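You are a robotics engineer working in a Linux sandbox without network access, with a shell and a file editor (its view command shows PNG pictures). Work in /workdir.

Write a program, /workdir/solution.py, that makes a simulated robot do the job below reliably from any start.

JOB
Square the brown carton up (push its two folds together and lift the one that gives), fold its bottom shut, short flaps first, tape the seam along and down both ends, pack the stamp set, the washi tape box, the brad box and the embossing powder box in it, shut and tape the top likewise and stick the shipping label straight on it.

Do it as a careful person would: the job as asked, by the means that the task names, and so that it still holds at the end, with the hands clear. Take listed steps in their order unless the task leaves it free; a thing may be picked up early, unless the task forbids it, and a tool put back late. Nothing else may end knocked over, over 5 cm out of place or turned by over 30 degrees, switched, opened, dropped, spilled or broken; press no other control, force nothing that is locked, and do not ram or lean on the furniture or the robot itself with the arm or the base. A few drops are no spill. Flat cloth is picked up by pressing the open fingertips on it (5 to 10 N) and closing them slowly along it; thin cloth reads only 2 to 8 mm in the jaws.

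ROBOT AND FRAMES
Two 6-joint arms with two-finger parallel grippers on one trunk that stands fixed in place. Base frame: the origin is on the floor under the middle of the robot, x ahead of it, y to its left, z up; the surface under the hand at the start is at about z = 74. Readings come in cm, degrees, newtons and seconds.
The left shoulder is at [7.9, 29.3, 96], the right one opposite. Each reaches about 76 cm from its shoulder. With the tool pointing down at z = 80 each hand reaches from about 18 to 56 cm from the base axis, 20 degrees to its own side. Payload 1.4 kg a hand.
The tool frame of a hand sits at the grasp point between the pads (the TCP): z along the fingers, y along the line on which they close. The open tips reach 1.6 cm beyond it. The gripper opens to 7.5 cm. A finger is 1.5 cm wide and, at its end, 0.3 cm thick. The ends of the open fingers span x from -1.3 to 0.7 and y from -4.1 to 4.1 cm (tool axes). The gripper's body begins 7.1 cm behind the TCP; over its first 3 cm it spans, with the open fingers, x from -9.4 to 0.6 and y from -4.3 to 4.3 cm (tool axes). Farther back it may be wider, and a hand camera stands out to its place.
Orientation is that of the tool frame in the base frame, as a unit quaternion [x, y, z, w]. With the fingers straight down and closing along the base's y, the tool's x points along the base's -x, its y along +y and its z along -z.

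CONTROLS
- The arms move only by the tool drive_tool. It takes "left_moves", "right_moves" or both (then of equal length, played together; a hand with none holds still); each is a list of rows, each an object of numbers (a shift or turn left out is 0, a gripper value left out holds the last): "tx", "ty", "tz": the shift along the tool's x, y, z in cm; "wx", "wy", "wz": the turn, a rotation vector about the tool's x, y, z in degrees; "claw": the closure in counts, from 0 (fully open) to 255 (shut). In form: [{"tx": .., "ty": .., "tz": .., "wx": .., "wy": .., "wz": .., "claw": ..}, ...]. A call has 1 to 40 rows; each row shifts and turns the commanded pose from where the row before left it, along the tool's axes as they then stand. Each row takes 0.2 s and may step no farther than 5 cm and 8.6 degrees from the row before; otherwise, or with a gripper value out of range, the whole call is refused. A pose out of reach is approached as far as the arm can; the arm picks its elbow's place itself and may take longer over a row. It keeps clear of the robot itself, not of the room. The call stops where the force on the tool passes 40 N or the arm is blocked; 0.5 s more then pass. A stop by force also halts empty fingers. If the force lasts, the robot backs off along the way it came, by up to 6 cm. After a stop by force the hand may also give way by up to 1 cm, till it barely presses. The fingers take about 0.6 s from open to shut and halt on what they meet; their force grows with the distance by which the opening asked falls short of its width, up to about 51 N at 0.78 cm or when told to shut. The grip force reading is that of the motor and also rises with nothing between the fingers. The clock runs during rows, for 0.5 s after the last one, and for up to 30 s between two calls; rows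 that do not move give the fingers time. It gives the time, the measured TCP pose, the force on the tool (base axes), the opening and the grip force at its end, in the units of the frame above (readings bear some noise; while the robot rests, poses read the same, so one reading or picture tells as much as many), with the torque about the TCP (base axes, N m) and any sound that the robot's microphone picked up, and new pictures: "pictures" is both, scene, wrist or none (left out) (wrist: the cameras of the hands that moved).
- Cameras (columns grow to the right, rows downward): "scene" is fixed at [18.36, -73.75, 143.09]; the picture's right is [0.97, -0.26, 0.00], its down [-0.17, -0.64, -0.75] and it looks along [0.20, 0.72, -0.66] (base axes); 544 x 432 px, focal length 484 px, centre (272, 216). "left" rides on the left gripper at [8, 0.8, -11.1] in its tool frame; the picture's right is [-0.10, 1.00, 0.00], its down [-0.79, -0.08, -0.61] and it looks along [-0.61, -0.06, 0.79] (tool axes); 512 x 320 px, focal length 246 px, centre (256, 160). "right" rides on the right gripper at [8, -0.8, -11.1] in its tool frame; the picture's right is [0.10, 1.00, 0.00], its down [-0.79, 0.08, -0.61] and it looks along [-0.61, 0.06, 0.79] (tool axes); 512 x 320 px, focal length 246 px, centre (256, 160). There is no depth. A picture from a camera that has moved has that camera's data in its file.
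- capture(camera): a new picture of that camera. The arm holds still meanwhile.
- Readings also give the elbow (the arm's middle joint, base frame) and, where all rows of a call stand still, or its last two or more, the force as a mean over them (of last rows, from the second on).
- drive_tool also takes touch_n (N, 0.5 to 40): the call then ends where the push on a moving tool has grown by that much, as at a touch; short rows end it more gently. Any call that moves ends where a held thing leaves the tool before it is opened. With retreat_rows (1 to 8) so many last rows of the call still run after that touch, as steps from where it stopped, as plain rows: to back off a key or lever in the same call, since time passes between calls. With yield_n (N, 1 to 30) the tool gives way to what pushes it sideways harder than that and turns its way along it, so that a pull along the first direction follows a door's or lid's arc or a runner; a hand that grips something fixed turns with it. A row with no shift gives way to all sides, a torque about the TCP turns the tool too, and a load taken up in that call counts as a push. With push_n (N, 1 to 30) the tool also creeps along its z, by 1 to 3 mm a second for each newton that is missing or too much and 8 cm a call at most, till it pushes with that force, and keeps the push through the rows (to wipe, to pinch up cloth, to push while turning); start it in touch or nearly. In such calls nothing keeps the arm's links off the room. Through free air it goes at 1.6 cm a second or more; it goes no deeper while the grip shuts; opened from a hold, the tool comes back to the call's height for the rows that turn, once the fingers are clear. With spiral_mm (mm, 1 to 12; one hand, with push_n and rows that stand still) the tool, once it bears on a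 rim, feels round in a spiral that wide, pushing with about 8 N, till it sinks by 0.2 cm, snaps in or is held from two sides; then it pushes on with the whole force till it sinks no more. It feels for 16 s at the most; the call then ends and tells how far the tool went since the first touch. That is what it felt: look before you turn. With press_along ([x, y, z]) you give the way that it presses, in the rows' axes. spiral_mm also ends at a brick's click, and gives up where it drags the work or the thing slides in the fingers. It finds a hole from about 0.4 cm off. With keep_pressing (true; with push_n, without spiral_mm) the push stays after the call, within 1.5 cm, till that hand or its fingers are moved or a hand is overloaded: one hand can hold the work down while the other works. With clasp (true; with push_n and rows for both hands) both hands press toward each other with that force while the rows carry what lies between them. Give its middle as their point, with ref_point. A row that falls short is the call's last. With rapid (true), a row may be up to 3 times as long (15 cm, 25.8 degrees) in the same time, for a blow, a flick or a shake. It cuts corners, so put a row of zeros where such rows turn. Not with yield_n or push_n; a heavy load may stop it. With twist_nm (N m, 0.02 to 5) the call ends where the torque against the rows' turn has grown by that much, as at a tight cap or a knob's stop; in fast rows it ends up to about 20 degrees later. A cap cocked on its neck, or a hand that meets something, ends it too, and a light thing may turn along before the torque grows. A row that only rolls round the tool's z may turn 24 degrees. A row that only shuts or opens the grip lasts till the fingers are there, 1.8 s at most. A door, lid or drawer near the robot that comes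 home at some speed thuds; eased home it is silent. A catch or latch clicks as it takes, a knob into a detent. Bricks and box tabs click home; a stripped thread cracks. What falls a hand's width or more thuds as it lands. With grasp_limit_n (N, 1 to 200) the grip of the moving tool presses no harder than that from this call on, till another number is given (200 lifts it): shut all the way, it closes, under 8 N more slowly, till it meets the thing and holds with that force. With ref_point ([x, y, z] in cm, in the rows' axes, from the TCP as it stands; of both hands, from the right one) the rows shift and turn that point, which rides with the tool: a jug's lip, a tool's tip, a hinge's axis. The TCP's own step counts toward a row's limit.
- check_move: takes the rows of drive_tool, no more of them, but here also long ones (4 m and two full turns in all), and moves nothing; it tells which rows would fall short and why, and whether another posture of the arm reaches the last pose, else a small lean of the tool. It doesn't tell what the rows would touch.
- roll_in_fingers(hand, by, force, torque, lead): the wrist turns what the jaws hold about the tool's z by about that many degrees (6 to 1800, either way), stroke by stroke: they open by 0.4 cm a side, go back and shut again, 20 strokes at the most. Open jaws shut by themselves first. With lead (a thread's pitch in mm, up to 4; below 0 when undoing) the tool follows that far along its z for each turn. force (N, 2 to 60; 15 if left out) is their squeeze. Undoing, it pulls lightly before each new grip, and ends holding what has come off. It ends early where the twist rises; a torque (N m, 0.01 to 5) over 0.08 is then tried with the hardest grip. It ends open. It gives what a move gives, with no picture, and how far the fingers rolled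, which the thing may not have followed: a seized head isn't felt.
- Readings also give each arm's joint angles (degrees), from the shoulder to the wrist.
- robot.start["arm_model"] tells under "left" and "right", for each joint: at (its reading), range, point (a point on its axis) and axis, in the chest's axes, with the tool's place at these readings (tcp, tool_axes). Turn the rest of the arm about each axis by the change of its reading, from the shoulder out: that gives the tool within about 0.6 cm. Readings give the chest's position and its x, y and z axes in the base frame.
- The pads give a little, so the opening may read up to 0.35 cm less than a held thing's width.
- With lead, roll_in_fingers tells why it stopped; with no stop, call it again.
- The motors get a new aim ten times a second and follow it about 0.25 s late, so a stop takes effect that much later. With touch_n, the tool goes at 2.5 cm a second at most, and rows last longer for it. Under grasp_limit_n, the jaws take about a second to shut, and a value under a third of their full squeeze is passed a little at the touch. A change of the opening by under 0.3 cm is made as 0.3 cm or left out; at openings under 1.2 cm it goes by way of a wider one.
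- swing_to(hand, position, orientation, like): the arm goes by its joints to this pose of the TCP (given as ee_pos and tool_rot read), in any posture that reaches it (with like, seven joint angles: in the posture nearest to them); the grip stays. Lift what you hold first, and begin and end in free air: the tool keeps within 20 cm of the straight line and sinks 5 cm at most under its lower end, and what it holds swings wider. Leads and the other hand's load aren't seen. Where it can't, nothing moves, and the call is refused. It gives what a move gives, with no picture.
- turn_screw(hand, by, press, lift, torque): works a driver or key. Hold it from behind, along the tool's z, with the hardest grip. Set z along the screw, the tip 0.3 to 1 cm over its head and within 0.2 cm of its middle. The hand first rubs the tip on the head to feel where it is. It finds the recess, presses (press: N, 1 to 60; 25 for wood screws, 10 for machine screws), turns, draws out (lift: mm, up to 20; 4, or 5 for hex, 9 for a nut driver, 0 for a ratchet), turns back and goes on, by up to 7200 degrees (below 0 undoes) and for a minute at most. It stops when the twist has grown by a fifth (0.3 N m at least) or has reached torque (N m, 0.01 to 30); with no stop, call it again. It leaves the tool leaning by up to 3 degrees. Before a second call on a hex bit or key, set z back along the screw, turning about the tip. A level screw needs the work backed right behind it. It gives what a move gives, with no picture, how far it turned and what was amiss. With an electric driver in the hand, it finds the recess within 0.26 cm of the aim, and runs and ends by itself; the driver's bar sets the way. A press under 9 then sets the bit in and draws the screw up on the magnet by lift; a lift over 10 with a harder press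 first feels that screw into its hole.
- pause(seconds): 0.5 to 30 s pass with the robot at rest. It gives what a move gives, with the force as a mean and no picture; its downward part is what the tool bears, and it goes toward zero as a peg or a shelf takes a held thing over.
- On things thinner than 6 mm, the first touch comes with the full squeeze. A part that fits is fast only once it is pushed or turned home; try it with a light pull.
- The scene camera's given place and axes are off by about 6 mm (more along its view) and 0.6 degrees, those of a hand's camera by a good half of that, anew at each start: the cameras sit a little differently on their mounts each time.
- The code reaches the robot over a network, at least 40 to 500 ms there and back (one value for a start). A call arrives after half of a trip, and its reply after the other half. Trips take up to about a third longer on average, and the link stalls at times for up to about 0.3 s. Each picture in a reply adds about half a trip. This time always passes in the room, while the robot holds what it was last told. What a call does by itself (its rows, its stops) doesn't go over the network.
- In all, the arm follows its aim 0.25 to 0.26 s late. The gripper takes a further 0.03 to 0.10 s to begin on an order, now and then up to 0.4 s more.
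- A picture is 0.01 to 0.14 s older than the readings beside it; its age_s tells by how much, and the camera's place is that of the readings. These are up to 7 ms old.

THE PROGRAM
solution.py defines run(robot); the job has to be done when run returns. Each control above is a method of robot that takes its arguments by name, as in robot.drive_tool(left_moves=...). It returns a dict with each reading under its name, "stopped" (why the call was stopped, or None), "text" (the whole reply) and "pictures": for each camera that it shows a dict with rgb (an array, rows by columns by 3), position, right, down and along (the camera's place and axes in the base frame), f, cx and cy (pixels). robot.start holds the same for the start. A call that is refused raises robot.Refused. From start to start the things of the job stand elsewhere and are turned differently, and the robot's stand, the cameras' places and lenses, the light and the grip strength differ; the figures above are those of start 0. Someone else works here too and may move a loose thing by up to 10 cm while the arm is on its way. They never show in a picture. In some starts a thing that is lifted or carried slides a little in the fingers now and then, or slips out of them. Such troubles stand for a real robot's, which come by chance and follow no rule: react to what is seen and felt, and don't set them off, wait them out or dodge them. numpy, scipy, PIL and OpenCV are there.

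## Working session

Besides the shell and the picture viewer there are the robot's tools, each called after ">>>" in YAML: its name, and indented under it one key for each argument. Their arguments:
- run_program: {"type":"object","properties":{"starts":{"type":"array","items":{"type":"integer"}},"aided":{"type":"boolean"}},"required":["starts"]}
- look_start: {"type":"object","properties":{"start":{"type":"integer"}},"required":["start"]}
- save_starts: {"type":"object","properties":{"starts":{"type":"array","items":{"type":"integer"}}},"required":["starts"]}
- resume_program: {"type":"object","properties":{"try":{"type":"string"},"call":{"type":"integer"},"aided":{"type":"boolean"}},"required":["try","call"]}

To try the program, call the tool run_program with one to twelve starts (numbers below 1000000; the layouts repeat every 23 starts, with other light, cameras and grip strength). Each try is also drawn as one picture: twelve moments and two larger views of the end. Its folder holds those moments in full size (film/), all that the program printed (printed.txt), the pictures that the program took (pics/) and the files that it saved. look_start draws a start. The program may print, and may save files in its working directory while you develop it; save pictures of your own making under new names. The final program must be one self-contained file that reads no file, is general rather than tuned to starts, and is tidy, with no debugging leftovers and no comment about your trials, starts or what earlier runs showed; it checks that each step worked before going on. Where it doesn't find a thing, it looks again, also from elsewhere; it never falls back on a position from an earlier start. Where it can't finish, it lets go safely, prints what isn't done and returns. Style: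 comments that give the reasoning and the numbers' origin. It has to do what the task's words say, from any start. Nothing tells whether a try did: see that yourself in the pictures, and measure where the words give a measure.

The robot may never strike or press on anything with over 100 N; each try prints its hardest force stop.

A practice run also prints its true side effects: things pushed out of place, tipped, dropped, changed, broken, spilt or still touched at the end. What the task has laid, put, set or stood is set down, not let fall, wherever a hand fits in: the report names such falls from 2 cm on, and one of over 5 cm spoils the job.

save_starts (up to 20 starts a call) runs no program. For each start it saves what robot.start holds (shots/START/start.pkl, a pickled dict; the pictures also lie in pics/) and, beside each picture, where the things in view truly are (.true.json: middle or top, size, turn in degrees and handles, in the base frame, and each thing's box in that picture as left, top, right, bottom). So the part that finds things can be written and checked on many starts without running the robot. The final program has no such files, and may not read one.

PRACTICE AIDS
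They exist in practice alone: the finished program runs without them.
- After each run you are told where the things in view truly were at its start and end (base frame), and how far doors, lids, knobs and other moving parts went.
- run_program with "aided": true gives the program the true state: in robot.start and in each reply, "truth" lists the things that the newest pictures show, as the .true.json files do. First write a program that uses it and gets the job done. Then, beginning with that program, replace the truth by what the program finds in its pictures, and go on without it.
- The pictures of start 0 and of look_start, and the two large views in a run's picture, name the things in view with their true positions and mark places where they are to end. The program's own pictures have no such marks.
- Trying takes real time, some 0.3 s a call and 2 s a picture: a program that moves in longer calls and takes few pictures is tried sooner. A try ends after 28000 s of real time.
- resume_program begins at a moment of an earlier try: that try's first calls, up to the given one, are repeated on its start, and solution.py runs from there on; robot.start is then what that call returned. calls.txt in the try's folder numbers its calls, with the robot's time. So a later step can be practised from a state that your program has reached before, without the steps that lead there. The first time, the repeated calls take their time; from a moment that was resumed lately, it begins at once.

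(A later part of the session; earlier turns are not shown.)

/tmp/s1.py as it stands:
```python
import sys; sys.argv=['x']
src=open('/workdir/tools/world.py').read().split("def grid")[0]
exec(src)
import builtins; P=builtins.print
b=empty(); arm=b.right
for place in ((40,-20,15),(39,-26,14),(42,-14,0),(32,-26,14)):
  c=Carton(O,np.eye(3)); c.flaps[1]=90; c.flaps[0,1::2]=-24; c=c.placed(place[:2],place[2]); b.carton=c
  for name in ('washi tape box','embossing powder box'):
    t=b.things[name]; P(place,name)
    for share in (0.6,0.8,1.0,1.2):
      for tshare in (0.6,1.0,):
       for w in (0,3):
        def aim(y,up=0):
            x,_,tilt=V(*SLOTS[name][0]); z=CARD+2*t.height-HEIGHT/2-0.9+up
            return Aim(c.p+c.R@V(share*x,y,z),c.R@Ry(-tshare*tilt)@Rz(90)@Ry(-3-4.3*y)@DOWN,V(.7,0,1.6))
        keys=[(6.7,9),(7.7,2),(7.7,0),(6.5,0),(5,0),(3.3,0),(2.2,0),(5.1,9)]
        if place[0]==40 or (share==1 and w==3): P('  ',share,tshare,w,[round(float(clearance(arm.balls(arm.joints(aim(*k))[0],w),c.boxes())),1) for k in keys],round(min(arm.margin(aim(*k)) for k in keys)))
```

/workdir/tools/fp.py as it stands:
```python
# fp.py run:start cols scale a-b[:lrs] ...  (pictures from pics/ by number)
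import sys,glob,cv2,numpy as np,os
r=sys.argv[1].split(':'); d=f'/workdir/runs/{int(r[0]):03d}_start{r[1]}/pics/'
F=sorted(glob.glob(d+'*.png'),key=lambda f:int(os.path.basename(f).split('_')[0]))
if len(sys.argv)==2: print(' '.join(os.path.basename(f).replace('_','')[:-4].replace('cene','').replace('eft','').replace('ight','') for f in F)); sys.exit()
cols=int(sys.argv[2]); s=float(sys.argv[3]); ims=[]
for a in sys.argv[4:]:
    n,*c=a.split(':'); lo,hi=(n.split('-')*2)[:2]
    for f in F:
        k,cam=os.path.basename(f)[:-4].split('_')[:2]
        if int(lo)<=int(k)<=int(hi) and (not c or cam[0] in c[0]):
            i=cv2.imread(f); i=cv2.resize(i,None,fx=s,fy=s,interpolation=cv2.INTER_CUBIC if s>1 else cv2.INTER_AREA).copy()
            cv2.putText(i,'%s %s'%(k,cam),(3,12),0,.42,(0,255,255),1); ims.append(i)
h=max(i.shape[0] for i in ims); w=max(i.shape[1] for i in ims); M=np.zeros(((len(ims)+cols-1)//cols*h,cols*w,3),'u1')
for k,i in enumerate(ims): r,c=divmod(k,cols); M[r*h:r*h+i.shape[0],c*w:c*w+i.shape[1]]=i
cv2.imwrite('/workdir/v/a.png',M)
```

View /workdir/v/a.png

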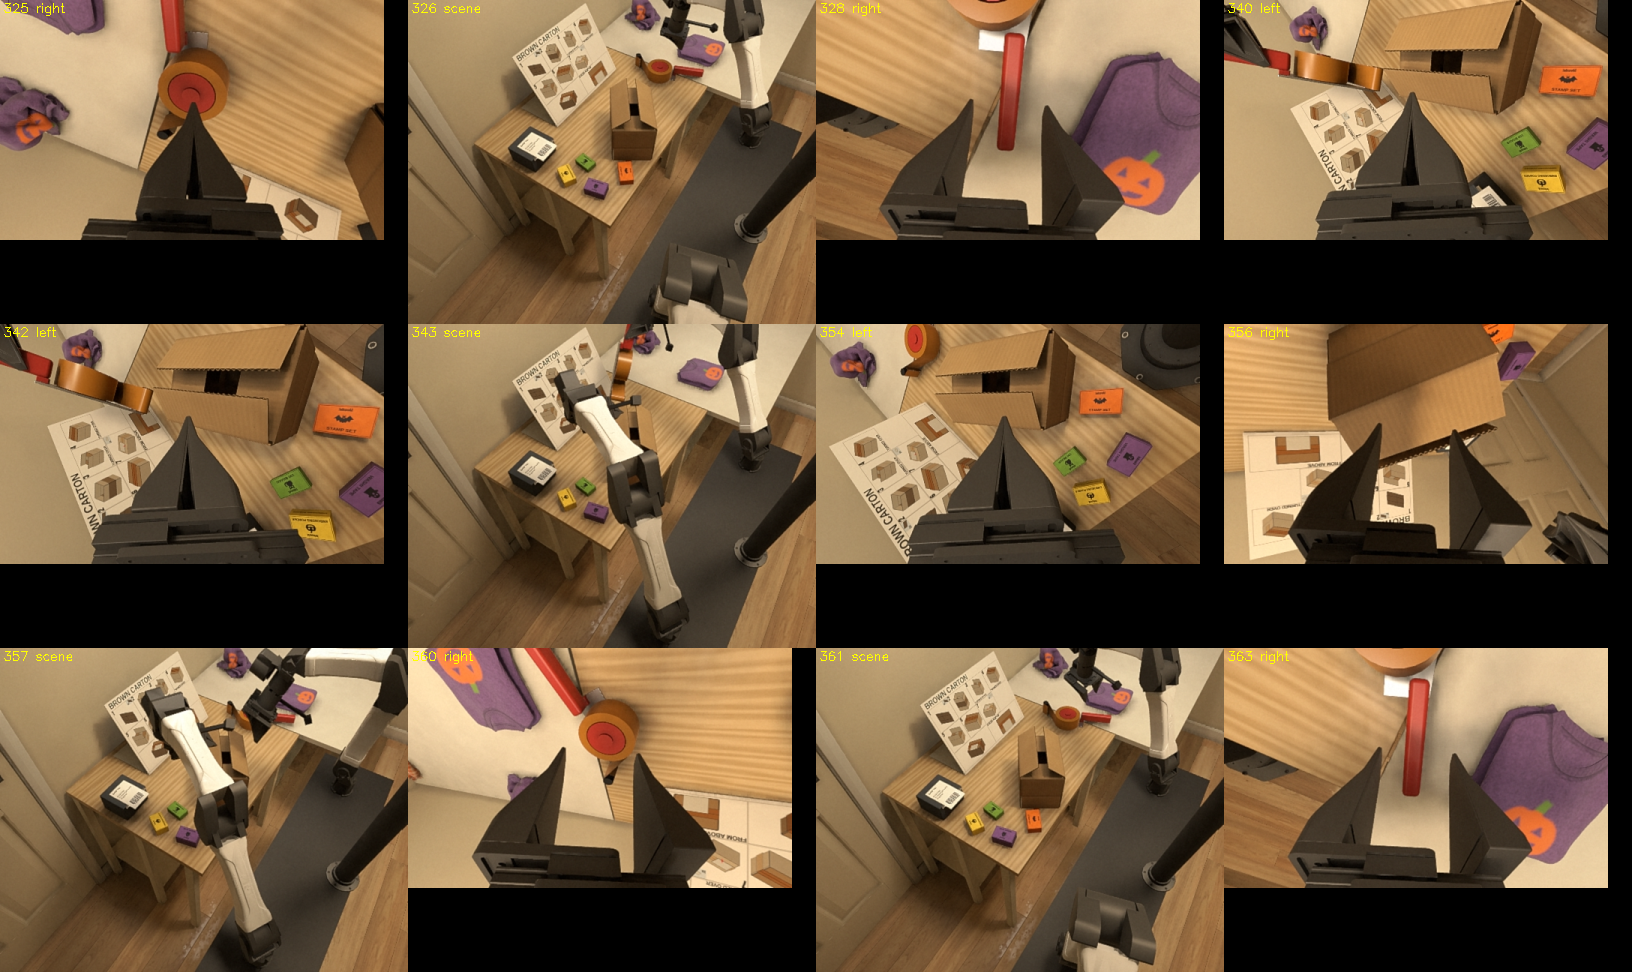

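```bash
cd /workdir && sed -n 330,345p runs/141_start78/calls.txt | tr '\n' ';'; python tools/fp.py 141:78 3 1 381-396:rs; cat src/dev.py; cat exp/common.py; cat exp/s1.py; cat tools/build.py
```

```text
330 798.9 s drive_tool;331 802.8 s drive_tool;332 806.7 s drive_tool;333 808.6 s drive_tool;334 809.7 s drive_tool;335 810.8 s swing_to;336 811.8 s swing_to;337 813.3 s drive_tool;338 815.0 s drive_tool;339 820.0 s drive_tool;340 828.2 s drive_tool;341 828.6 s capture;342 831.6 s drive_tool;343 832.0 s capture;344 832.5 s capture;345 844.4 s drive_tool;
# ------------------------------------------------------------------ dev only
import pickle, base64, zlib, traceback, time
np.set_printoptions(precision=2, suppress=True, linewidth=200)
RESUME = None
import builtins
LOG = open('log.txt', 'w', buffering=1)
def print(*a, **k): builtins.print(*a, file=LOG, **k)
CAL = None

def enc(o, memo):
    if isinstance(o, Spy): return ('__spy__',)
    if isinstance(o, functools.partial): return ('__partial__', enc(o.func, memo), enc(o.args, memo))
    if type(o).__name__ == 'method': return ('__method__', enc(o.__self__, memo), o.__name__)
    if isinstance(o, (list, tuple)) and not hasattr(o, '_fields'): return type(o)(enc(x, memo) for x in o)
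    if isinstance(o, dict): return ('__dict__', [(enc(k, memo), enc(v, memo)) for k, v in o.items()])
    if type(o).__name__ in globals() and globals()[type(o).__name__] is type(o) and hasattr(o, '__dict__'):
        if id(o) in memo: return ('__ref__', id(o))
        memo[id(o)] = 1
        return ('__obj__', id(o), type(o).__name__, enc({k: v for k, v in o.__dict__.items() if not k.startswith('_')}, memo))
    return o

def dec(o, memo, spy):
    if isinstance(o, tuple) and len(o) and isinstance(o[0], str):
        if o[0] == '__spy__': return spy
        if o[0] == '__partial__': return functools.partial(dec(o[1], memo, spy), *dec(o[2], memo, spy))
        if o[0] == '__method__': return getattr(dec(o[1], memo, spy), o[2])
        if o[0] == '__dict__': return {dec(k, memo, spy): dec(v, memo, spy) for k, v in o[1]}
        if o[0] == '__ref__': return memo[o[1]]
        if o[0] == '__obj__':
            memo[o[1]] = x = object.__new__(globals()[o[2]]); x.__dict__.update(dec(o[3], memo, spy), **(dict(_blobs={}, _ridges={}) if o[2] == 'View' else {})); return x
    if isinstance(o, (list, tuple)): return type(o)(dec(x, memo, spy) for x in o)
    if isinstance(o, dict): return {k: dec(v, memo, spy) for k, v in o.items()}
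    return o

class Spy:
    def __init__(s, robot):
        s.r = robot; s.start = robot.start; s.Refused = robot.Refused; s.n = 0; s.truth = {}; s.marks = {}; s.log = []; s.last = {}
        s.take(robot.start, 'start')
    def take(s, r, tag):
        if 'left_ee_pos' in r: s.last = {k: v for k, v in r.items() if k not in ('pictures', 'truth', 'text')}
        for t in r.get('truth') or []: s.truth[t['name']] = t
        if r.get('pictures'):
            pics = {k: dict(v, rgb=cv2.imencode('.png', v['rgb'])[1]) for k, v in r['pictures'].items()}
            s.log.append(dict(n=s.n, tag=tag, pictures=pics, truth=r.get('truth'), last=s.last))
        if r.get('stopped') or 'short' in r.get('text', '') or 'sound' in r.get('text', '') or 'heard' in r.get('text', ''):
            print('   >>#%d' % s.n, [l[:230] for l in r['text'].split('\n') if not l.startswith(('left_', 'right_', 'chest', 'time_s', 'right joints', 'left joints', 'pictures', 'stops so'))])
        return r
    def __getattr__(s, name):
        f = getattr(s.r, name)
        def call(**k):
            r = f(**k); s.n += 1
            return s.take(r, k.get('camera', name))
        return call
    def mark(s, name, state):
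        s.marks[name] = zlib.compress(pickle.dumps(dict(n=s.n, truth=s.truth, last=s.last, state=enc(state, {}))))
        print('MARK', name, s.n, 't', s.last.get('time_s'))
    def resume(s):
        d = pickle.loads(zlib.decompress(base64.b64decode(RESUME))); s.n, s.truth, s.last = d['n'], d['truth'], d['last']
        return dec(d['state'], {}, s)
    def save(s):
        pickle.dump(LAGS, open('lags.pkl', 'wb')); pickle.dump(s.marks, open('marks.pkl', 'wb')); pickle.dump(s.log, open('log.pkl', 'wb'))

def tell(b, *arms, tag=''):
    for a in arms or b.arms:
        print('#%d' % b.robot.n, tag, a.side[0], 'aim', np.round(a.aim.p, 1), 'err', a.point() - a.aim.p, np.round(rotvec(a.pose()[1] @ a.aim.R.T), 1), 'push', np.round(a.push(), 1), 'w', a.width, 'q', np.round(a.q).astype(int))

def snap(b, *cams):
    for c in cams: b.robot.capture(camera=c)

def angles(b, *cams):
    snap(b, *cams); T = b.robot.truth
    print('#%d   ang' % b.robot.n, ' '.join(f"{''.join(w[0] for w in n.split()[2:])}={t['now']:.0f}" for n, t in sorted(T.items()) if 'now' in t and not n.endswith(('back wall', 'left wall'))), [v for k, v in T.get('brown carton', {}).items() if k in ('centre', 'yaw', 'tilt')])

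def run(robot):
    spy = Spy(robot); b = None
    try:
        b = spy.resume() if RESUME else begin(spy)
        main(b)
    except Exception:
        print(traceback.format_exc()[-700:]); builtins.print('FAILED', b.done, traceback.format_exc()[-90:])
        for c in ('scene', 'left', 'right'): robot.capture(camera=c)
    finally:
        pass
        spy.save()

def fmt(a):
    if isinstance(a,Carton): return 'C(%.1f,%.1f,%.1f s%.0f)'%(*a.p[:2],heading(a.R),a.shear)
    if isinstance(a,Thing): return a.name[:5]
    if isinstance(a,(float,np.floating)): return '%.2g'%a if abs(a)<1 else '%.1f'%a
    if isinstance(a,np.ndarray): return '['+' '.join('%.1f'%x for x in a.ravel())+']'
    if isinstance(a,(tuple,list)): return '('+' '.join(map(fmt,a))+')'
    return str(a)
def truth_line(b):
    T=b.robot.truth
    if 'brown carton left wall' not in T or 'brown carton right wall' not in T: return ''
    l,r=[V(*T['brown carton %s wall'%s]['centre']) for s in SIDES]; y=(l-r)*np.sign((l-r)[1]); m=(l+r)/2
    A=lambda n:'%.0f'%T['brown carton '+n]['now'] if 'brown carton '+n in T else '?'
    return 'true(%.1f,%.1f,%.1f,%.1f) s%s'%(*m,np.degrees(np.arctan2(-y[0],y[1])),A('right wall'))+''.join(' %s:'%e[0]+'/'.join(A('%s %s flap'%(w,e)) for w in ('left','right','front','back')) for e in ('bottom','top'))
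LAGS=[]
class Dev(Job):
    def read(s,reply):
        Job.read(s,reply)
        LAGS.append(dict(n=s.robot.n,stopped=reply.get('stopped'),where='.'.join(f.name for f in traceback.extract_stack()[-7:-1] if f.name not in ('send','play','move')),arms=[dict(lag=forward(a.sign,a.sent)[0]-forward(a.sign,a.reading)[0],push=a.aim.push,F=reply[a.side+'_contact_force'],q=a.reading,sent=a.sent) for a in s.arms]))
    def recover(s):
        if MARKS[s.done]=='end': return Job.recover(s)
        s.fails=getattr(s,'fails',0)+1; builtins.print('recover in',MARKS[s.done],'#',s.robot.n)
        if s.fails>FAILS: raise RuntimeError('too many failures')
        Job.recover(s)
    def note(s,tag,*a):
        extra=''
        if tag in ('lift','up','over','carried','shorts','flat') and FILM: snap(s,'scene','left')
        if tag in QUIET: return
        if tag in ('roll','press') and ROLLS: snap(s,*ROLLS); extra=truth_line(s)
        if tag=='pair' and (PAIR or s.carton.is_tube()): snap(s,'scene'); extra=truth_line(s)
        if tag in ('watch','shear','lift','up','over','carried','shorts','flat'): extra=truth_line(s)
        if tag=='gun':
            t=s.robot.truth.get('red tape gun'); T=s.robot.truth
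            if t and 'brown carton left wall' in T and 'brown carton right wall' in T:
                G=s.right.pose()[1]@s.hold.T; hx=unit(V(*t['centre'])-V(*t['handles'][0])); rl=V(*t['centre'])+G@ROLLER+14.15*(hx@G[:,2])*G[:,2]
                l,r=[V(*T['brown carton %s wall'%k]['centre']) for k in SIDES]; y=unit((l-r)*np.sign((l-r)[1])); c=s.carton
                extra='lateral error %.2f'%((rl-(l+r)/2)@np.cross(y,Z)-(s.right.point()-c.p)@c.R[:,0])
        if tag=='flaps': extra=truth_line(s)
        if tag in ('peeled','hanging','laid'): snap(s,'scene','left','right')
        print('#%d'%s.robot.n,tag,*map(fmt,a),extra)
MARKS='seen staged square up shut1 taped1 flip over spread stamp washi brad embos closed shut2 taped2 restored labelled end'.split()
TIMES=7; FAILS=9; FILM=False; PAIR=False; ROLLS=(); QUIET=('pair',)
def begin(spy):
    b=Dev(spy); b.done=0; return b
def steps(b,last=None,first=None):
    if first: b.done=MARKS.index(first)
    for name,(_,step) in list(zip(MARKS,b.steps()))[b.done:]:
        t=time.time(); c=time.process_time(); b.retry(step,TIMES); b.done+=1; print('   real %.0f s cpu %.0f'%(time.time()-t,time.process_time()-c),end=' '); b.robot.mark(name,b)
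        if name==last: break
FAILS=0; TIMES=1
_note=Dev.note
def note(s,tag,*a):
    _note(s,tag,*a)
    if tag in ('reach','seize','confirm'):
        snap(s,'right'); tell(s,s.right,tag=tag); t=s.robot.truth['stamp set']; print('    box',t['centre'],t['yaw'],'F',s.robot.last['right_contact_force'],'cmd-read',s.right.sent-s.right.reading,'lead',s.right.lead)
Dev.note=note
def main(b):
    b.missed=getattr(b,'missed',{})
    steps(b,'stamp')
# build.py exp/eN.py [run[:start] mark]
import sys,pickle,base64,glob,zlib,os
s=''.join(open(f).read() for f in sorted(glob.glob('src/[a-z]_*.py')))+open('src/dev.py').read()+open('exp/common.py').read()+open(sys.argv[1]).read()
if len(sys.argv)>2:
    r=sys.argv[2].split(':'); d=glob.glob(f'runs/{int(r[0]):03d}_start'+(r[1] if len(r)>1 else '*'))[0]
    m=pickle.load(open(d+'/marks.pkl','rb'))[sys.argv[3]]
    s=s.replace('RESUME = None','RESUME = %r'%base64.b64encode(m).decode())
    print('resume',d,pickle.loads(zlib.decompress(m))['n'])
open('solution.py','w').write(s)
```

View /workdir/v/a.png

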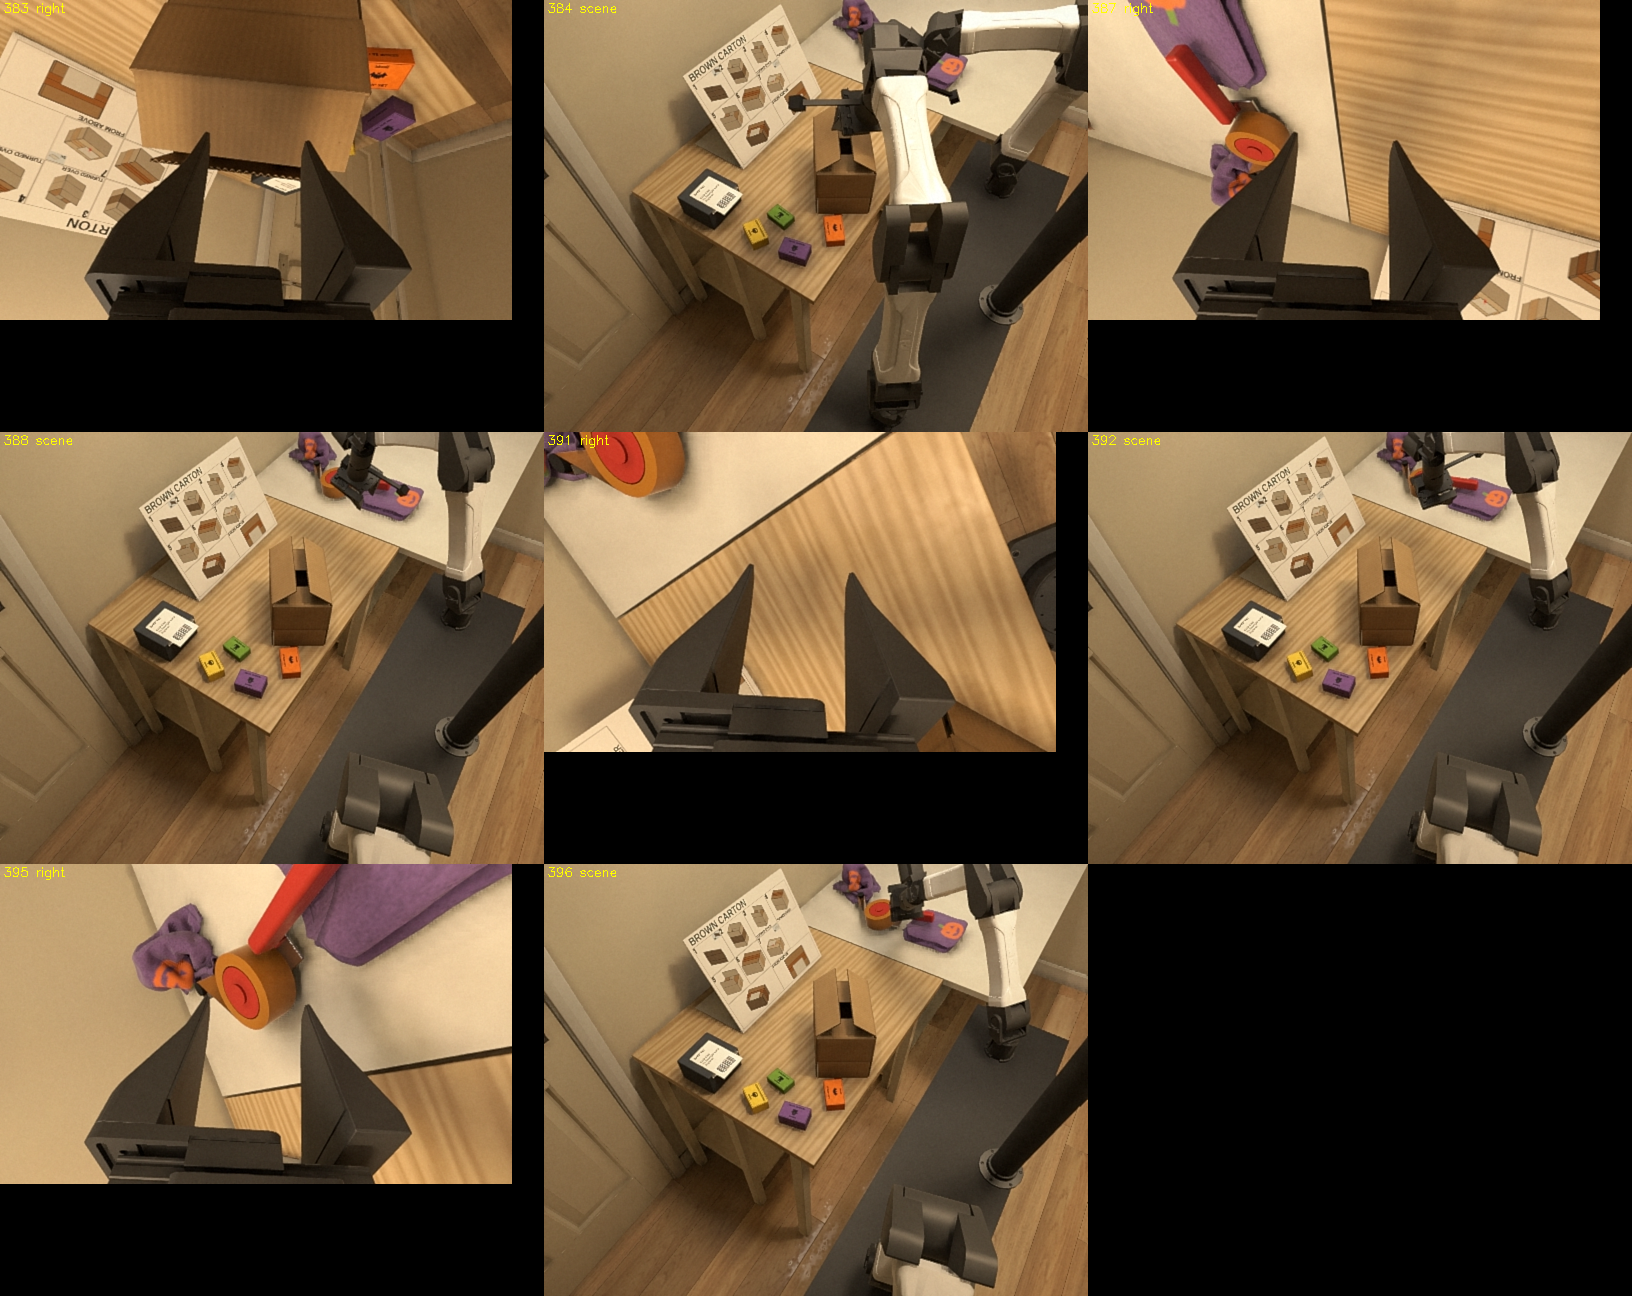

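```bash
cd /workdir && python tools/fp.py 141:77 | tr ' ' '\n' | tail -60 | tr '\n' ' '; echo; sed -n 60,100p tools/world.py; cat tools/lib.py | head -20; sed -n 1,200p src/c_things.py | grep -n "class Thing" -A75
```

```text
821r 822s 824s 825l 826r 834l 836r 837s 840s 841l 842r 877l 879r 880s 883s 884l 885r 896l 898r 899s 902r 903s 905r 917l 919l 920s 922s 923l 924r 959l 961r 963l 965r 966s 969r 970s 975r 976s 981r 982s 987r 988s 990r 1005r 1006s 1009r 1010s 1012l 1014r 1015s 1018l 1019s 1021l 1028r 1030s 1031l 1032r 1049r 1050s 1052r 
    def play(s,poses,claws=None,**k):
        s.calls+=1; s.rows+=len(next(iter(poses.values())))
        for arm,P in poses.items():
            m=min(min((q-Q_LOW).min(),(Q_HIGH-q).min(),8*sp) for q,sp in (inverse(arm.sign,*x) for x in P))
            if m<1.05: s.out.append('!!margin %s %.1f %s'%(arm.side,m,'.'.join(f.name for f in traceback.extract_stack()[-5:-2])))
            arm.q=arm.joints(arm.aim)[0]; arm.reading=arm.q.copy()
            if claws and arm in claws:
                arm.width=claws[arm] or s.expect*(traceback.extract_stack()[-3].name=='seize')
        r=s.room({a:a.q for a in poses},s.fixtures)
        if r<0.3: s.out.append('!!room %.1f %s'%(r,'.'.join(f.name for f in traceback.extract_stack()[-5:-2])))
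def mk(n):
    global B
    r=Rb(); r.start=pickle.load(open(f'/workdir/shots/{n}/start.pkl','rb')); b=Dry(r); b.L=LAY[str(n)]; b.out=[]; b.calls=b.rows=b.pics=b.expect=0; B=b
    return b
def empty():
    b=mk(13); b.survey(); b.fixtures=[]; b.carton=None
    for t in b.things.values(): t.p=None
    return b
def grid(f,yaws,xs=range(50,29,-2),ys=range(-2,-31,-2)):
    print('   '+'  '.join(('yaw %d'%a).ljust(len(ys)) for a in yaws),' y',ys[0],'..',ys[-1])
    for x in xs:
        print(x,'  '.join(''.join('.' if r<0 else str(int(r)) for r in (f(x,y,a) for y in ys)) for a in yaws))
def go(n):
    b=mk(n)
    t0=time.time(); ok=True
    for name,(_,step) in zip(MARKS,b.steps()):
        t=time.time()
        try: b.retry(step,3)
        except Trouble as e: b.out.append('FAIL %s: %s %s'%(name,e,[f.name for f in traceback.extract_tb(e.__traceback__)[1:]])); ok=False; break
        except Exception: b.out.append(traceback.format_exc()[-260:]); ok=False; break
        if time.time()-t>8: b.out.append('%s %.0fs'%(name,time.time()-t))
        if name==STOP: break
    return '%d %s %.0fs calls %d rows %d pics %d | '%(n,'ok' if ok else 'BAD',time.time()-t0,b.calls,b.rows,b.pics)+' | '.join(dict.fromkeys(b.out))
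STOP=([a for a in sys.argv[2:] if a[0]!='-']+[None])[0]
if __name__=='__main__':
    from multiprocessing import Pool
    ns=list(range(23)) if sys.argv[1]=='all' else list(map(int,sys.argv[1].split(',')))
    with Pool(2) as p:
        for o in p.imap(go,ns): print(o,flush=True)
import glob,pickle,os,json
_s=''.join(open(f).read() for f in sorted(glob.glob('/workdir/src/[a-z]_*.py')))+open('/workdir/src/dev.py').read()
exec(compile(_s.replace("LOG = open('log.txt', 'w', buffering=1)",'LOG=None'),'sol','exec'))
CAL13 = dict(left=[-0.01, -0.3, 1.18, 4.31, -0.23, -1.44, 0.42, -1.06, 0.0, 2.13, -0.26, -0.65, 0.01, 0.31, -0.09, -0.12, 0.24, -0.33],
 right=[-0.67, 1.7, 0.36, -6.15, -0.88, 1.88, -0.19, -2.0, -0.01, -3.01, -0.25, -0.1, 0.25, -0.13, -0.06, -0.1, 0.18, 0.11])
def arms(cal=None,n=13):
    st=pickle.load(open(f'/workdir/shots/{n}/start.pkl','rb')); A=[Arm(s,st) for s in SIDES]
    if cal:
        for a in A: a.error=V(*cal[a.side])
    return A
class Cam:
    def __init__(s): s.error=np.zeros(6)
def logviews(run,A,cam=None,start='*'):
    cam=cam or Cam()
    for e in pickle.load(open(glob.glob(f'/workdir/runs/{int(run):03d}_start{start}/log.pkl')[0],'rb')):
        for a in A: a.read(e['last'])
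        for k,p in e['pictures'].items():
            v=View(dict(p,rgb=cv2.imdecode(p['rgb'],1)),dict(left=A[0],right=A[1],scene=cam)[k],A); v.n,v.cam,v.truth=e['n'],k,{t['name']:t for t in e['truth'] or []}
            yield v
def draw(v,pieces=(),things=(),s=1.0,text=''):
20:class Thing:
21-    """A rigid thing: its pose, the convex one-coloured parts it is seen by, and the boxes it fills."""
22-
23-    def __init__(self, name, height, parts, solids):
24-        self.name, self.height, self.parts, self.solids = name, height, parts, solids
25-        self.p = self.R = None
26-
27-    def on_table(self, x):
28-        return V(x[0], x[1], TABLE + self.height), Rz(x[2])
29-
30-    def place(self):
31-        return V(*self.p[:2], heading(self.R))
32-
33-    def boxes(self):
34-        return [Box(self.p + self.R @ V(*centre), self.R, size) for centre, size in self.solids]
35-
36-
37-def make_things():
38-    things = [Thing(name, size[2] / 2, [(name, CUBE * size)], [(O, size)]) for name, size in GOODS.items()]
39-    handle = V(-8.65, -1.85, -0.1) + CUBE * (12.7, 2.05, 3.35)
40-    things.append(Thing("tape gun", GUN_HEIGHT, [("red", ring(ROLL + 2.65 * Z, 3.75)), ("red", handle)],
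41-                        [((-8.7, -1.8, 0), (13, 2.3, 3.6)), (ROLL, (9.8, 9.8, 5.6)), ((12, -3, 0), (6.5, 6, 5.6))]))
42-    things.append(Thing("label", LABEL_HEIGHT, [("white", CUBE * (11.4, 7.6, 0))],
43-                        [(O, (11.4, 7.6, 0.2)), ((2.6, 0, -3.8), (11.8, 12, 7.5))]))
44-    return {thing.name: thing for thing in things}
45-
46-
47-def cut_up(start, side):
48-    """A straight edge as pieces of about 2 cm."""
49-    cuts = start + np.linspace(0.03, 0.97, round(norm(side) / 2) + 1)[:, None] * side
50-    return list(zip(cuts, cuts[1:]))
51-
52-
53-class Carton:
54-    """The carton's frame: x across, y along, z to the end in hand, from the middle of its four walls.
55-
56-    Walls and flaps count +x, +y, -x, -y; flaps[0] are those at +z. Flap angles count inward from
57-    the wall's plane, and `shear` is the angle between the walls: 90 when it is square.
58-    """
59-
60-    def __init__(self, p, R, shear=90.0):
61-        self.p, self.R, self.shear, self.flaps = p, R, shear, np.zeros((2, 4))
62-
63-    def panels(self):
64-        """The walls, then the flaps, in the card's middle: each a corner and its two sides."""
65-        across = WIDTH / 2 * V(sin(self.shear), -cos(self.shear), 0)
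66-        corners = [i * across + j * LENGTH / 2 * Y for i, j in ((1, -1), (1, 1), (-1, 1), (-1, -1), (1, -1))]
67-        walls, flaps = [], [[], []]
68-        for k, (a, b) in enumerate(zip(corners, corners[1:])):
69-            along = unit(b - a)
70-            out = np.cross(along, Z)
71-            walls.append([a + out * CARD / 2 - HEIGHT / 2 * Z, b - a, HEIGHT * Z])
72-            slot = 0.35 * along
73-            for end, up in enumerate((Z, -Z)):
74-                c, s = cos(self.flaps[end, k]), sin(self.flaps[end, k])
75-                hinge = a + slot + (HEIGHT / 2 - 0.4 * (k % 2)) * up
76-                flaps[end].append([hinge + (c * out + s * up) * CARD / 2, b - a - 2 * slot, FLAP * (c * up - s * out)])
77-        panels = np.array(walls + flaps[0] + flaps[1]) @ self.R.T
78-        panels[:, 0] += self.p
79-        return panels
80-
81-    def is_tube(self):
82-        """Opened, but with no pair of short flaps folded in to keep it square."""
83-        return self.shear > 20 and self.flaps[:, 1::2].min(axis=1).max() < 35
84-
85-    def corners(self):
86-        a, u, v = self.panels().transpose(1, 0, 2)
87-        return np.vstack([a, a + u, a + v, a + u + v])
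88-
89-    def moved(self, spot, R):
90-        """A copy with other axes that rests on the table at the spot."""
91-        other = Carton(V(*spot[:2], 0), R, self.shear)
92-        other.flaps = self.flaps.copy()
93-        other.p[2] = TABLE + CARD / 2 - other.corners()[:, 2].min()
94-        return other
95-
```

```bash
cd /workdir && cat src/h_pack.py
```

```text
# --------------------------------------------------------------------- packing

# For each box: its place in the carton with the hand's lean to the robot, and the grip (pitch, and how far off its
# middle). These leave the most room between the hand, the walls and the boxes before it, and keep the wrist's motor
# off the far long flap. The low boxes go under one short flap and the other end stays empty, so both can bend deep.
SLOTS = dict(zip(GOODS, (((3.2, -5.6, 18), (10, 2)), ((-2.6, 2.8, -8), (-6, -2)),
                         ((-2.4, -6.3, 0), (12, 1.6)), ((3.3, 2.8, 15), (-3, -2.1)))))
SQUEEZE = 30  # N on a box: enough to straighten it in the jaws, while the full 51 N or more can crack it
DROOP = 10  # degrees by which the label hangs below the fingers' line


class PackWork(TapeWork):
    def __init__(self, robot):
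        super().__init__(robot)
        self.lifted = []  # the boxes that have been held over the carton
        self.label_stage = "on the feeder"

    @staticmethod
    def box_aim(thing, p, R, way):
        """The fingers 1.9 cm deep on the box's long sides; the jaws straighten a box that lies askew in them."""
        pitch, along, turned = way
        I = R @ Rz(turned)
        return Aim(p + R @ V(along * np.sign(cos(turned)), 0, thing.height - 0.3), I @ Ry(pitch) @ DOWN, O)

    def rate_grip(self, arm, thing, place, way):
        aim = self.box_aim(thing, *thing.on_table(place), way)
        return self.rate(arm, [aim, backed(aim, 3), backed(aim, 10), aim.moved(7 * Z)], self.obstacles(thing)[1:], (), 6.8)

    def slot_aims(self, carton, thing):
        """From above the flaps down to the floor."""
        (x, y, tilt), grip = SLOTS[thing.name]
        _, width, height = thing.solids[0][1]
        z = CARD - HEIGHT / 2 + height / 2 * cos(tilt) + width / 2 * abs(sin(tilt))
        return [self.box_aim(thing, carton.p + carton.R @ V(x * across, y * along, z + up), carton.R @ Ry(-lean) @ Rz(90), (*grip, 0))
                for across, along, up, lean in ((0.1, 0.7, 17.5, 22), (0.2, 0.85, 11, 4 + tilt / 3), (1, 1, 5, tilt), (1, 1, 0, tilt))]

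    def rate_packing(self, carton):
        """Best where the right hand reaches in and a hand's width is left between the carton and the boxes."""
        goods = [self.things[name] for name in GOODS]
        aims = [aim for thing in goods for aim in self.slot_aims(carton, thing)]
        waiting = [box for thing in goods if thing.p is not None for box in thing.boxes()]
        return min(self.rate(self.right, aims, self.obstacles(self.carton)[1:], (), 5),
                   max(clearance(carton.balls(), waiting) / 4 - 0.5, 0.1))

    def pick(self, arm, thing, way):
        self.seize(arm, thing, lambda place: self.box_aim(thing, *thing.on_table(place), way), 7.3, thing.solids[0][1][1], SQUEEZE)
        p, R = arm.aim.pose()
        balls = thing.boxes()[0].balls()
        arm.cargo, arm.release = np.c_[(balls[:, :3] - p) @ R, balls[:, 3]], None
        self.put_back = functools.partial(self.set_down, arm, thing, arm.aim, thing.place())
        self.move({arm: arm.aim.moved(7 * Z)})

    def set_down(self, arm, thing, aim, place):
        if arm.width > 1.5:
            self.go({arm: aim.moved(7 * Z)}, but=[thing])
            self.move({arm: aim.moved(1.5 * Z)})
            self.settle(arm)
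            self.move({arm: aim.moved(-0.3 * Z)}, step=0.6)
            thing.p, thing.R = thing.on_table(place)
        self.let_go(arm, 6.5)

    def plan_direct(self, thing, place):
        ways = [(*SLOTS[thing.name][1], turned) for turned in (0, 180)]
        return best(ways, lambda way: self.rate_grip(self.right, thing, place, way), 3)

    def grips(self, thing, place):
        """The good ways for either hand to take a box, each with its rating."""
        arms = [arm for arm in self.arms if norm((place - shoulder(arm.sign))[:2]) < 68]
        grips = [(arm, (-pitch, 0, turned + skew)) for skew in (0, 15, -15, 28, -28) for pitch in (0, 15, 30, -15, 45, -30)
                 for turned in (0, 180) for arm in arms]
        for arm, way in grips:
            rating = self.rate_grip(arm, thing, place, way) - abs(wrap(way[2], 180)) / 25
            if rating > -0.3:
                yield arm, way, rating

    def relay(self, thing):
        """Set a box down where the right hand can take it the way it has to go in; False if there is no way to."""
        start, boxes = thing.place(), self.obstacles(thing)[1:] + STAND
        grips = sorted(self.grips(thing, start), key=lambda g: -min(g[2], 2.5))[:8]
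        spots = [V(x, y, TABLE + 2) for x in np.arange(self.near_edge + 5, 58, 2.5) for y in np.arange(-44, start[1] + 12, 2.5)]
        spots = [p for p in spots if grips and clearance(V(*p, 6)[None], boxes) > 0]
        spots.sort(key=lambda p: norm(p[:2] - start[:2]))
        goals = [place for p in spots for place in (V(*p[:2], yaw) for yaw in range(-90, 90, 30))
                 if self.plan_direct(thing, place)[1] > 2]

        def rate(option):
            (arm, way, rating), goal, turned = option
            return min(rating + 1, self.rate_grip(arm, thing, goal, (way[0], 0, turned)))

        option, rating = best(itertools.product(grips, goals, (0, 180)), rate, 2.2)
        self.note("relay", thing, start, len(goals), len(grips), option and (option[0][0].side, option[0][1:], option[1:]), rating)
        if rating < 0:
            return False
        (arm, way, _), goal, turned = option
        self.park(self.other(arm))
        self.pick(arm, thing, way)
        self.set_down(arm, thing, self.box_aim(thing, *thing.on_table(goal), (way[0], 0, turned)), goal)
        return True

    @staticmethod
    def pull_aim(arm, thing, shift, way, share, up=0.0, force=0.0):
        """The back of the shut fingertips on a box's top, near its trailing edge so that it does not tip."""
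        pitch, swing, roll = way
        room = np.array(thing.solids[0][1][:2]) / 2 - 1.2
        p = thing.p + thing.height * Z - unit(shift) * (room / (np.abs(unit(shift) @ thing.R)[:2] + 1e-6)).min()
        out = Rz(math.degrees(math.atan2(*(thing.p - shoulder(arm.sign))[1::-1])) + swing)
        return Aim(p + share * shift + up * Z, out @ Ry(-pitch) @ Rz(roll) @ DOWN, TIP,
                   force * (0.5 * min(share, 1) * unit(shift) - Z))

    def rate_spot(self, thing, place):
        """By the best grip there; a place that is only nearer to the middle of the hands' reach is worth a little, too."""
        nearer = (norm(thing.p[:2] - (35, -5)) - norm(place[:2] - (35, -5))) / 20
        return max(nearer, best(self.grips(thing, place), lambda grip: grip[2], 2.5)[1])

    def make_room(self):
        """Slide the box that is nearest to the carton farther off."""
        balls = self.carton.balls()

        def gap(thing, place):
            return clearance(balls, [Box(*thing.on_table(place), thing.solids[0][1])])

        goods = [self.things[name] for name in GOODS if self.things[name].p is not None]
        if goods:
            thing = min(goods, key=lambda thing: gap(thing, thing.place()))
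            self.watch(thing, self.left)
            self.pull(thing, lambda place: min(self.rate_spot(thing, place), (gap(thing, place) - gap(thing, thing.place())) / 3))

    def pull(self, thing, worth):
        """Slide a box under a fingertip to a place that is worth more."""
        start, boxes = thing.place(), self.obstacles(thing)[1:]
        corners = np.c_[thing.boxes()[0].corners(), np.zeros(8)]
        gap = min(1, clearance(corners, boxes) - 0.2)

        def hand(option):
            shift, arm, way = option
            return self.rate(arm, [self.pull_aim(arm, thing, shift, way, *key) for key in ((0, 0, 4), (1, 0, 4), (0, 6), (1, 6))], boxes)

        def plan(shift):
            goal = start + shift
            if goal[0] < self.near_edge + 5 or min(clearance(corners + k * V(*shift, 0), boxes) for k in (0.3, 0.6, 1)) < gap:
                return None, -9
            ways = itertools.product([shift], self.arms, itertools.product((25, 40, 55, 65), (0, 30, -30), (90, -90)))
            option, rating = best(ways, hand, 2.5)
            return option, min(rating, worth(goal)) if rating > 0 else rating

        shifts = [Rz(angle) @ V(far, 0, 0) for far in (6, 10, 14) for angle in (180, 150, 210, 120, 240, 90, 270, 60, 300, 30, 330, 0)]
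        option, rating = best(map(plan, shifts), lambda plan: plan[1], 2.2)[0]
        self.note("pull", thing, start, option and (option[0], option[1].side, option[2]), rating)
        if rating < 0:
            raise Trouble("the %s is out of reach" % thing.name)
        shift, arm, way = option

        def aim(*key):
            return self.pull_aim(arm, thing, shift, way, *key)

        self.park(self.other(arm))
        self.go({arm: aim(0, 6)}, {arm: 0})
        self.confirm(thing, arm)
        self.move({arm: aim(0, 1)})
        self.settle(arm)
        top = self.land({arm: aim(0)})[arm]
        self.move({arm: [aim(0, top, 4), aim(0.2, top, 4), aim(1, top, 4), aim(1, top)]}, step=0.7)
        self.move({arm: aim(1, 6)})
        thing.p = thing.p + shift

    def fetch(self, thing):
        """Get a box into the right hand."""
        for _ in range(6):
            self.watch(thing, min(self.arms, key=lambda a: norm(shoulder(a.sign) - thing.p)))
            way, rating = self.plan_direct(thing, thing.place())
            if rating > 0.8:
                self.park(self.left)
                return self.pick(self.right, thing, way)
            if not self.relay(thing):
                self.pull(thing, functools.partial(self.rate_spot, thing))
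        raise Trouble("the right hand cannot take the " + thing.name)

    def lower(self, thing):
        """Set the box on the carton's floor; if it lands on a neighbour or a flap, try a little beside."""
        arm = self.right
        self.go({arm: self.slot_aims(self.carton, thing)[0]}, but=[thing])
        self.watch_carton(arm, views=self.look(arm))
        carton = self.carton
        above, entry, hover, floor = aims = self.slot_aims(carton, thing)
        if self.rate(arm, aims, self.obstacles(carton, thing)[1:], (), 5) < -0.5:
            raise Trouble("the carton is not where it was")
        self.lifted.append(thing)
        self.move({arm: above})
        self.settle(arm)
        self.move({arm: entry}, step=1.2)
        for aside in np.sign(SLOTS[thing.name][0][0]) * V(0, 0.6, -0.6, 1.1):
            self.move({arm: hover.moved(aside * carton.R[:, 0])}, step=1.2)
            self.settle(arm, within=0.3)
            self.move({arm: floor.moved(aside * carton.R[:, 0])}, step=0.8)
            self.note("slot", thing, carton.R.T @ (arm.point() - arm.aim.p))
            if arm.point()[2] < floor.p[2] + 1.6:
                break
        else:
            self.move({arm: [hover, entry, above]}, step=1.5)
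            raise Trouble("the %s does not go down" % thing.name)
        if thing.name == [*GOODS][-1]:  # the last one has come down clear of the first, and is slid up to it
            down, along = arm.aim, carton.R[:, 1]
            self.move({arm: [down.moved(0.3 * Z), down.moved(0.3 * Z - 2.2 * along), down.moved(-1.6 * along)]}, step=0.5)
            self.note("slid", carton.R.T @ (arm.point() - arm.aim.p))
        arm.cargo, self.put_back, arm.release = NOTHING, None, arm.width + 1.1
        self.grip({arm: arm.release})
        arm.release = None
        self.move({arm: [arm.aim.moved(2.5 * Z), hover, entry, above]}, step=1.5)

    def top_inside(self, thing, view):
        """Where the box's top shows through the opening: points 0.25 cm apart, in the carton's frame."""
        carton, z = self.carton, CARD + 2 * thing.height - HEIGHT / 2
        grid = np.array(list(itertools.product(np.arange(-6.5, 6.6, 0.25), np.arange(-9.5, 9.6, 0.25), [z])))
        points = carton.p + grid @ carton.R.T
        shown = (view.shows(thing.name, points) & ~carton.hides(view.eye[0], points, -1)).reshape(53, 77).astype(np.uint8)
        for operation, size in ((cv2.MORPH_OPEN, 2), (cv2.MORPH_CLOSE, 3), (cv2.MORPH_OPEN, 5)):  # dark card is speckled
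            shown = cv2.morphologyEx(shown, operation, np.ones((size, size)))
        return grid[shown.ravel() > 0]

    def in_carton(self, thing):
        """Whether a third of the box's top (10 square cm) shows, from where the hand is or from somewhere else."""
        for attempt in range(4):
            for view in self.peer(self.right, self.carton.corners(), 28, 42, lean=0.25) if attempt else self.look(self.right):
                self.note("inside", thing, len(self.top_inside(thing, view)) / 16)
                if len(self.top_inside(thing, view)) / 16 > 10:
                    return True
        return False

    def pack(self, thing):
        self.know_carton()
        if thing not in self.lifted or not self.in_carton(thing):
            self.bring(self.rate_packing, (15, 5, 25), V(40, -20), 0)
            self.fetch(thing)
            self.lower(thing)
            if not self.in_carton(thing):
                raise Trouble("the %s is not in the carton" % thing.name)
        thing.p = None

    @staticmethod
    def shove_aim(carton, thing, x, y, up=0.0):
        """The fingers' straight edges on a box's left end, leaning so that the slanted ones clear the wall."""
        z, tilt = CARD + 2 * thing.height - HEIGHT / 2 - 0.9 + up, 0.6 * SLOTS[thing.name][0][2]
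        return Aim(carton.p + carton.R @ V(x, y, z), carton.R @ Ry(-tilt) @ Rz(90) @ Ry(-3 - 4.3 * y) @ DOWN, V(0.7, 0, 1.6))

    def close_up(self):
        """Shove the tall boxes up to the low ones, so that the left short flap can pass them."""
        self.know_carton()
        arm, carton, goods = self.right, self.carton, [self.things[name] for name in GOODS]
        for tall, low in ((goods[1], goods[2]), (goods[3], goods[0])):
            above = self.slot_aims(carton, tall)[0].moved(-2 * carton.R[:, 1])
            home = GOODS[tall.name][0] + GOODS[low.name][0] - LENGTH / 2
            self.go({arm: above}, {arm: 0})
            self.check_carton()
            # Each time the fingers come down farther behind the box and are sent farther on: the soft arm lags by 1 cm.
            for beyond, past in ((0.7, 0.4), (1.1, 1), (1.5, 1.6), (1.1, 1.6)):
                top, x, end = self.top_inside(tall, self.look(arm)[0]), SLOTS[tall.name][0][0], 6.4
                if len(top) > 30:
                    least, most = np.quantile(top, (0.03, 0.97), axis=0)
                    x, end = np.clip((least[0] + most[0]) / 2, -3.4, 3.4), most[1] + 0.2
                self.note("end", tall, x, end, len(top))
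                if end < home + 0.6:
                    break
                aim, start = functools.partial(self.shove_aim, carton, tall, x), min(end + beyond, 7.7)
                # Two tips, one near each corner, keep the box straight; a single one would spin it.
                self.move({arm: [aim(start - 1, 9), aim(start, 2)]}, step=1.5, claws={arm: 2.7})
                self.settle(arm)
                self.move({arm: aim(start)}, step=0.6)
                self.note("down", carton.R.T @ (arm.point() - arm.aim.p))
                self.move({arm: aim(home - past)}, step=0.5)
                self.note("shoved", carton.R.T @ (arm.point() - arm.aim.p))
                self.move({arm: [aim(home + 1), aim(home + 1.5, 9)]}, step=1.5)
                self.move({arm: above}, claws={arm: 0})
                self.settle(arm)
        self.watched = []

    # ------------------------------------------------------------------ labelling

    @staticmethod
    def label_aim(p, R, x, z, pitch):
        """The fingers one above the other, pointing along the label."""
        return Aim(p + R @ V(x, 0, z), R @ Ry(-pitch) @ Rz(-90) @ DOWN, O)

    def laying_aims(self, carton):
        """The label hangs from the fingers, so its far end lands first and the hand backs away as it sinks."""
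        top, R = carton.p + (HEIGHT / 2 + CARD) * Z, carton.R @ Rz(-90)
        return [self.label_aim(top, R, x, z, 55) for x, z in ((-2.5, 13), (-2.5, 9), (-3, 7), (-4, 5), (-5, 3), (-5.5, 1.6))]

    @staticmethod
    def dab_aim(carton, x, y, up=0.0, force=0.0):
        return Aim(carton.p + carton.R @ V(x, y, HEIGHT / 2 + CARD + up), carton.R @ Ry(-28) @ Rx(10) @ DOWN, TIP, -force * Z)

    def rate_labelling(self, carton):
        boxes, aims = self.obstacles(self.carton), self.laying_aims(carton)
        return min(self.rate(self.left, aims[::5] + [aims[-1].moved(4 * carton.R[:, 1])], boxes),
                   self.rate(self.right, [self.dab_aim(carton, *key) for key in ((0, -12, 6), (2.5, 4.5), (-2.5, -4.5))], boxes))

    def peel_label(self):
        """Pinch the edge that stands off the feeder, and draw the label off its backing."""
        left, label = self.left, self.label
        self.watch(label, left)

        def pinch(back, up=0.0):
            R = label.R if label.R[0, 0] > 0 else label.R @ Rz(180)
            return self.label_aim(label.p, R, -5.7 - back, 0.4 + up, 62)

        self.go({left: pinch(7, 3.5)}, {left: 3})
        self.verify("label", label.p, self.look(left)[0].shows("white", label.p + (CUBE * (9, 6, 0)) @ label.R.T).mean() >= 0.5)
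        self.move({left: pinch(3, 0.6)})
        self.settle(left)
        self.move({left: pinch(0)}, step=0.8)
        self.settle(left)
        self.grip({left: 0}, grasp_limit_n=FULL_GRIP)
        self.label_stage = "in the hand"
        self.move({left: [pinch(3, 1.5), pinch(8, 5), pinch(12, 12)]}, step=0.8)
        self.note("peeled", left.width)
        left.cargo = np.array([(0, 0, z, 4) for z in (4, 8)], float)

    def find_label(self, pose, spread):
        """How far the label is off where it should be, by the right hand's camera; pose(offsets) gives its place."""
        label, (p, R), views = self.label, pose(O), []
        for _ in range(3):
            views += self.peer(self.right, p + label.parts[0][1] @ R.T, 22, 38, unit(-R[:, 2] - Z), 0.3)
            x = O
            for within in (5, 2):
                sights = sights_of(label, views, within, pose(x))
                x = fit_pose(sights, pose, x, spread)
            self.note("label", x, agreement(sights, *pose(x)), len(views))
            if agreement(sights, *pose(x)) > 0.33:
                return x
        return None

    def lay_label(self):
        """It sticks to the lower finger too, so the right hand pins it while the left one lets go."""
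        left, right, carton = self.left, self.right, self.carton
        aims = self.laying_aims(carton)
        self.go({left: aims[0].moved(3 * Z)}, pace=0.6)
        p, R = left.pose()

        def hanging(x):
            axes = R @ frame(Y, Z) @ Rz(x[0]) @ Ry(DROOP + x[2])
            return p + R @ V(x[1], 0, 1) + 4.8 * axes[:, 0], axes

        off = self.find_label(hanging, V(15, 1.5, 15))
        if off is None and self.update(self.label, self.peer(right, self.label.p[None], 24, 55) + self.look(self.scene), [4]):
            self.label_stage, left.cargo = "on the feeder", NOTHING
            raise Trouble("the label has not come off")
        if off is not None and abs(off[0]) > 9:  # it has turned in the fingers; its droop alone can look like 5 degrees
            aims = [Aim(aim.p + aim.R[:, 2], aim.R @ Ry(-off[0]), V(off[1], 0, 1)) for aim in aims]
        self.go({right: self.dab_aim(carton, 0, -14, 6)}, {right: 0})
        self.check_carton()
        left.cargo = NOTHING
        self.move({left: aims[0]})
        self.settle(left)
        self.move({left: aims[1:]}, step=0.7)
        self.label_stage = "laid"
        self.move({right: [self.dab_aim(carton, 0, 0, *key) for key in ((4,), (0,), (0, 10))]}, step=1)
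        self.grip({left: 1.2})
        self.move({left: [aims[-1].moved(4 * carton.R[:, 1]), aims[-1].moved(8 * carton.R[:, 1] + 5 * Z)]}, step=0.8)
        self.move({right: [self.dab_aim(carton, 0, 0), self.dab_aim(carton, 0, 0, 3)]})
        self.park(left)

    def stick_label(self):
        if self.label_stage == "on the feeder":
            self.bring(self.rate_labelling, (25, 15, 35), V(40, -14))
            self.peel_label()
        if not self.watched:
            self.watch_carton(self.right)
        if self.label_stage == "in the hand":
            self.lay_label()
        # Wiping would drag the carton along, so the label is dabbed down.
        self.go({self.right: self.dab_aim(self.carton, 0, 0, 3)}, {self.right: 0})
        for x, y in ((0, 4.3), (2.3, 4.3), (2.3, -4.3), (-2.3, -4.3), (-2.3, 4.3)):
            self.move({self.right: [self.dab_aim(self.carton, x, y, *key) for key in ((3,), (0,), (0, 7), (0,), (3,))]}, step=1.5)
        self.watch_carton(self.right)
        top, R = self.carton.p + (HEIGHT / 2 + CARD) * Z, self.carton.R @ Rz(90)
        off = self.find_label(lambda x: (top + R @ V(x[1], x[2], 0), R @ Rz(x[0])), V(20, 3, 3))
        if off is None or abs(off[0]) > 10:
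            raise Trouble("the label does not lie straight on the carton")
```

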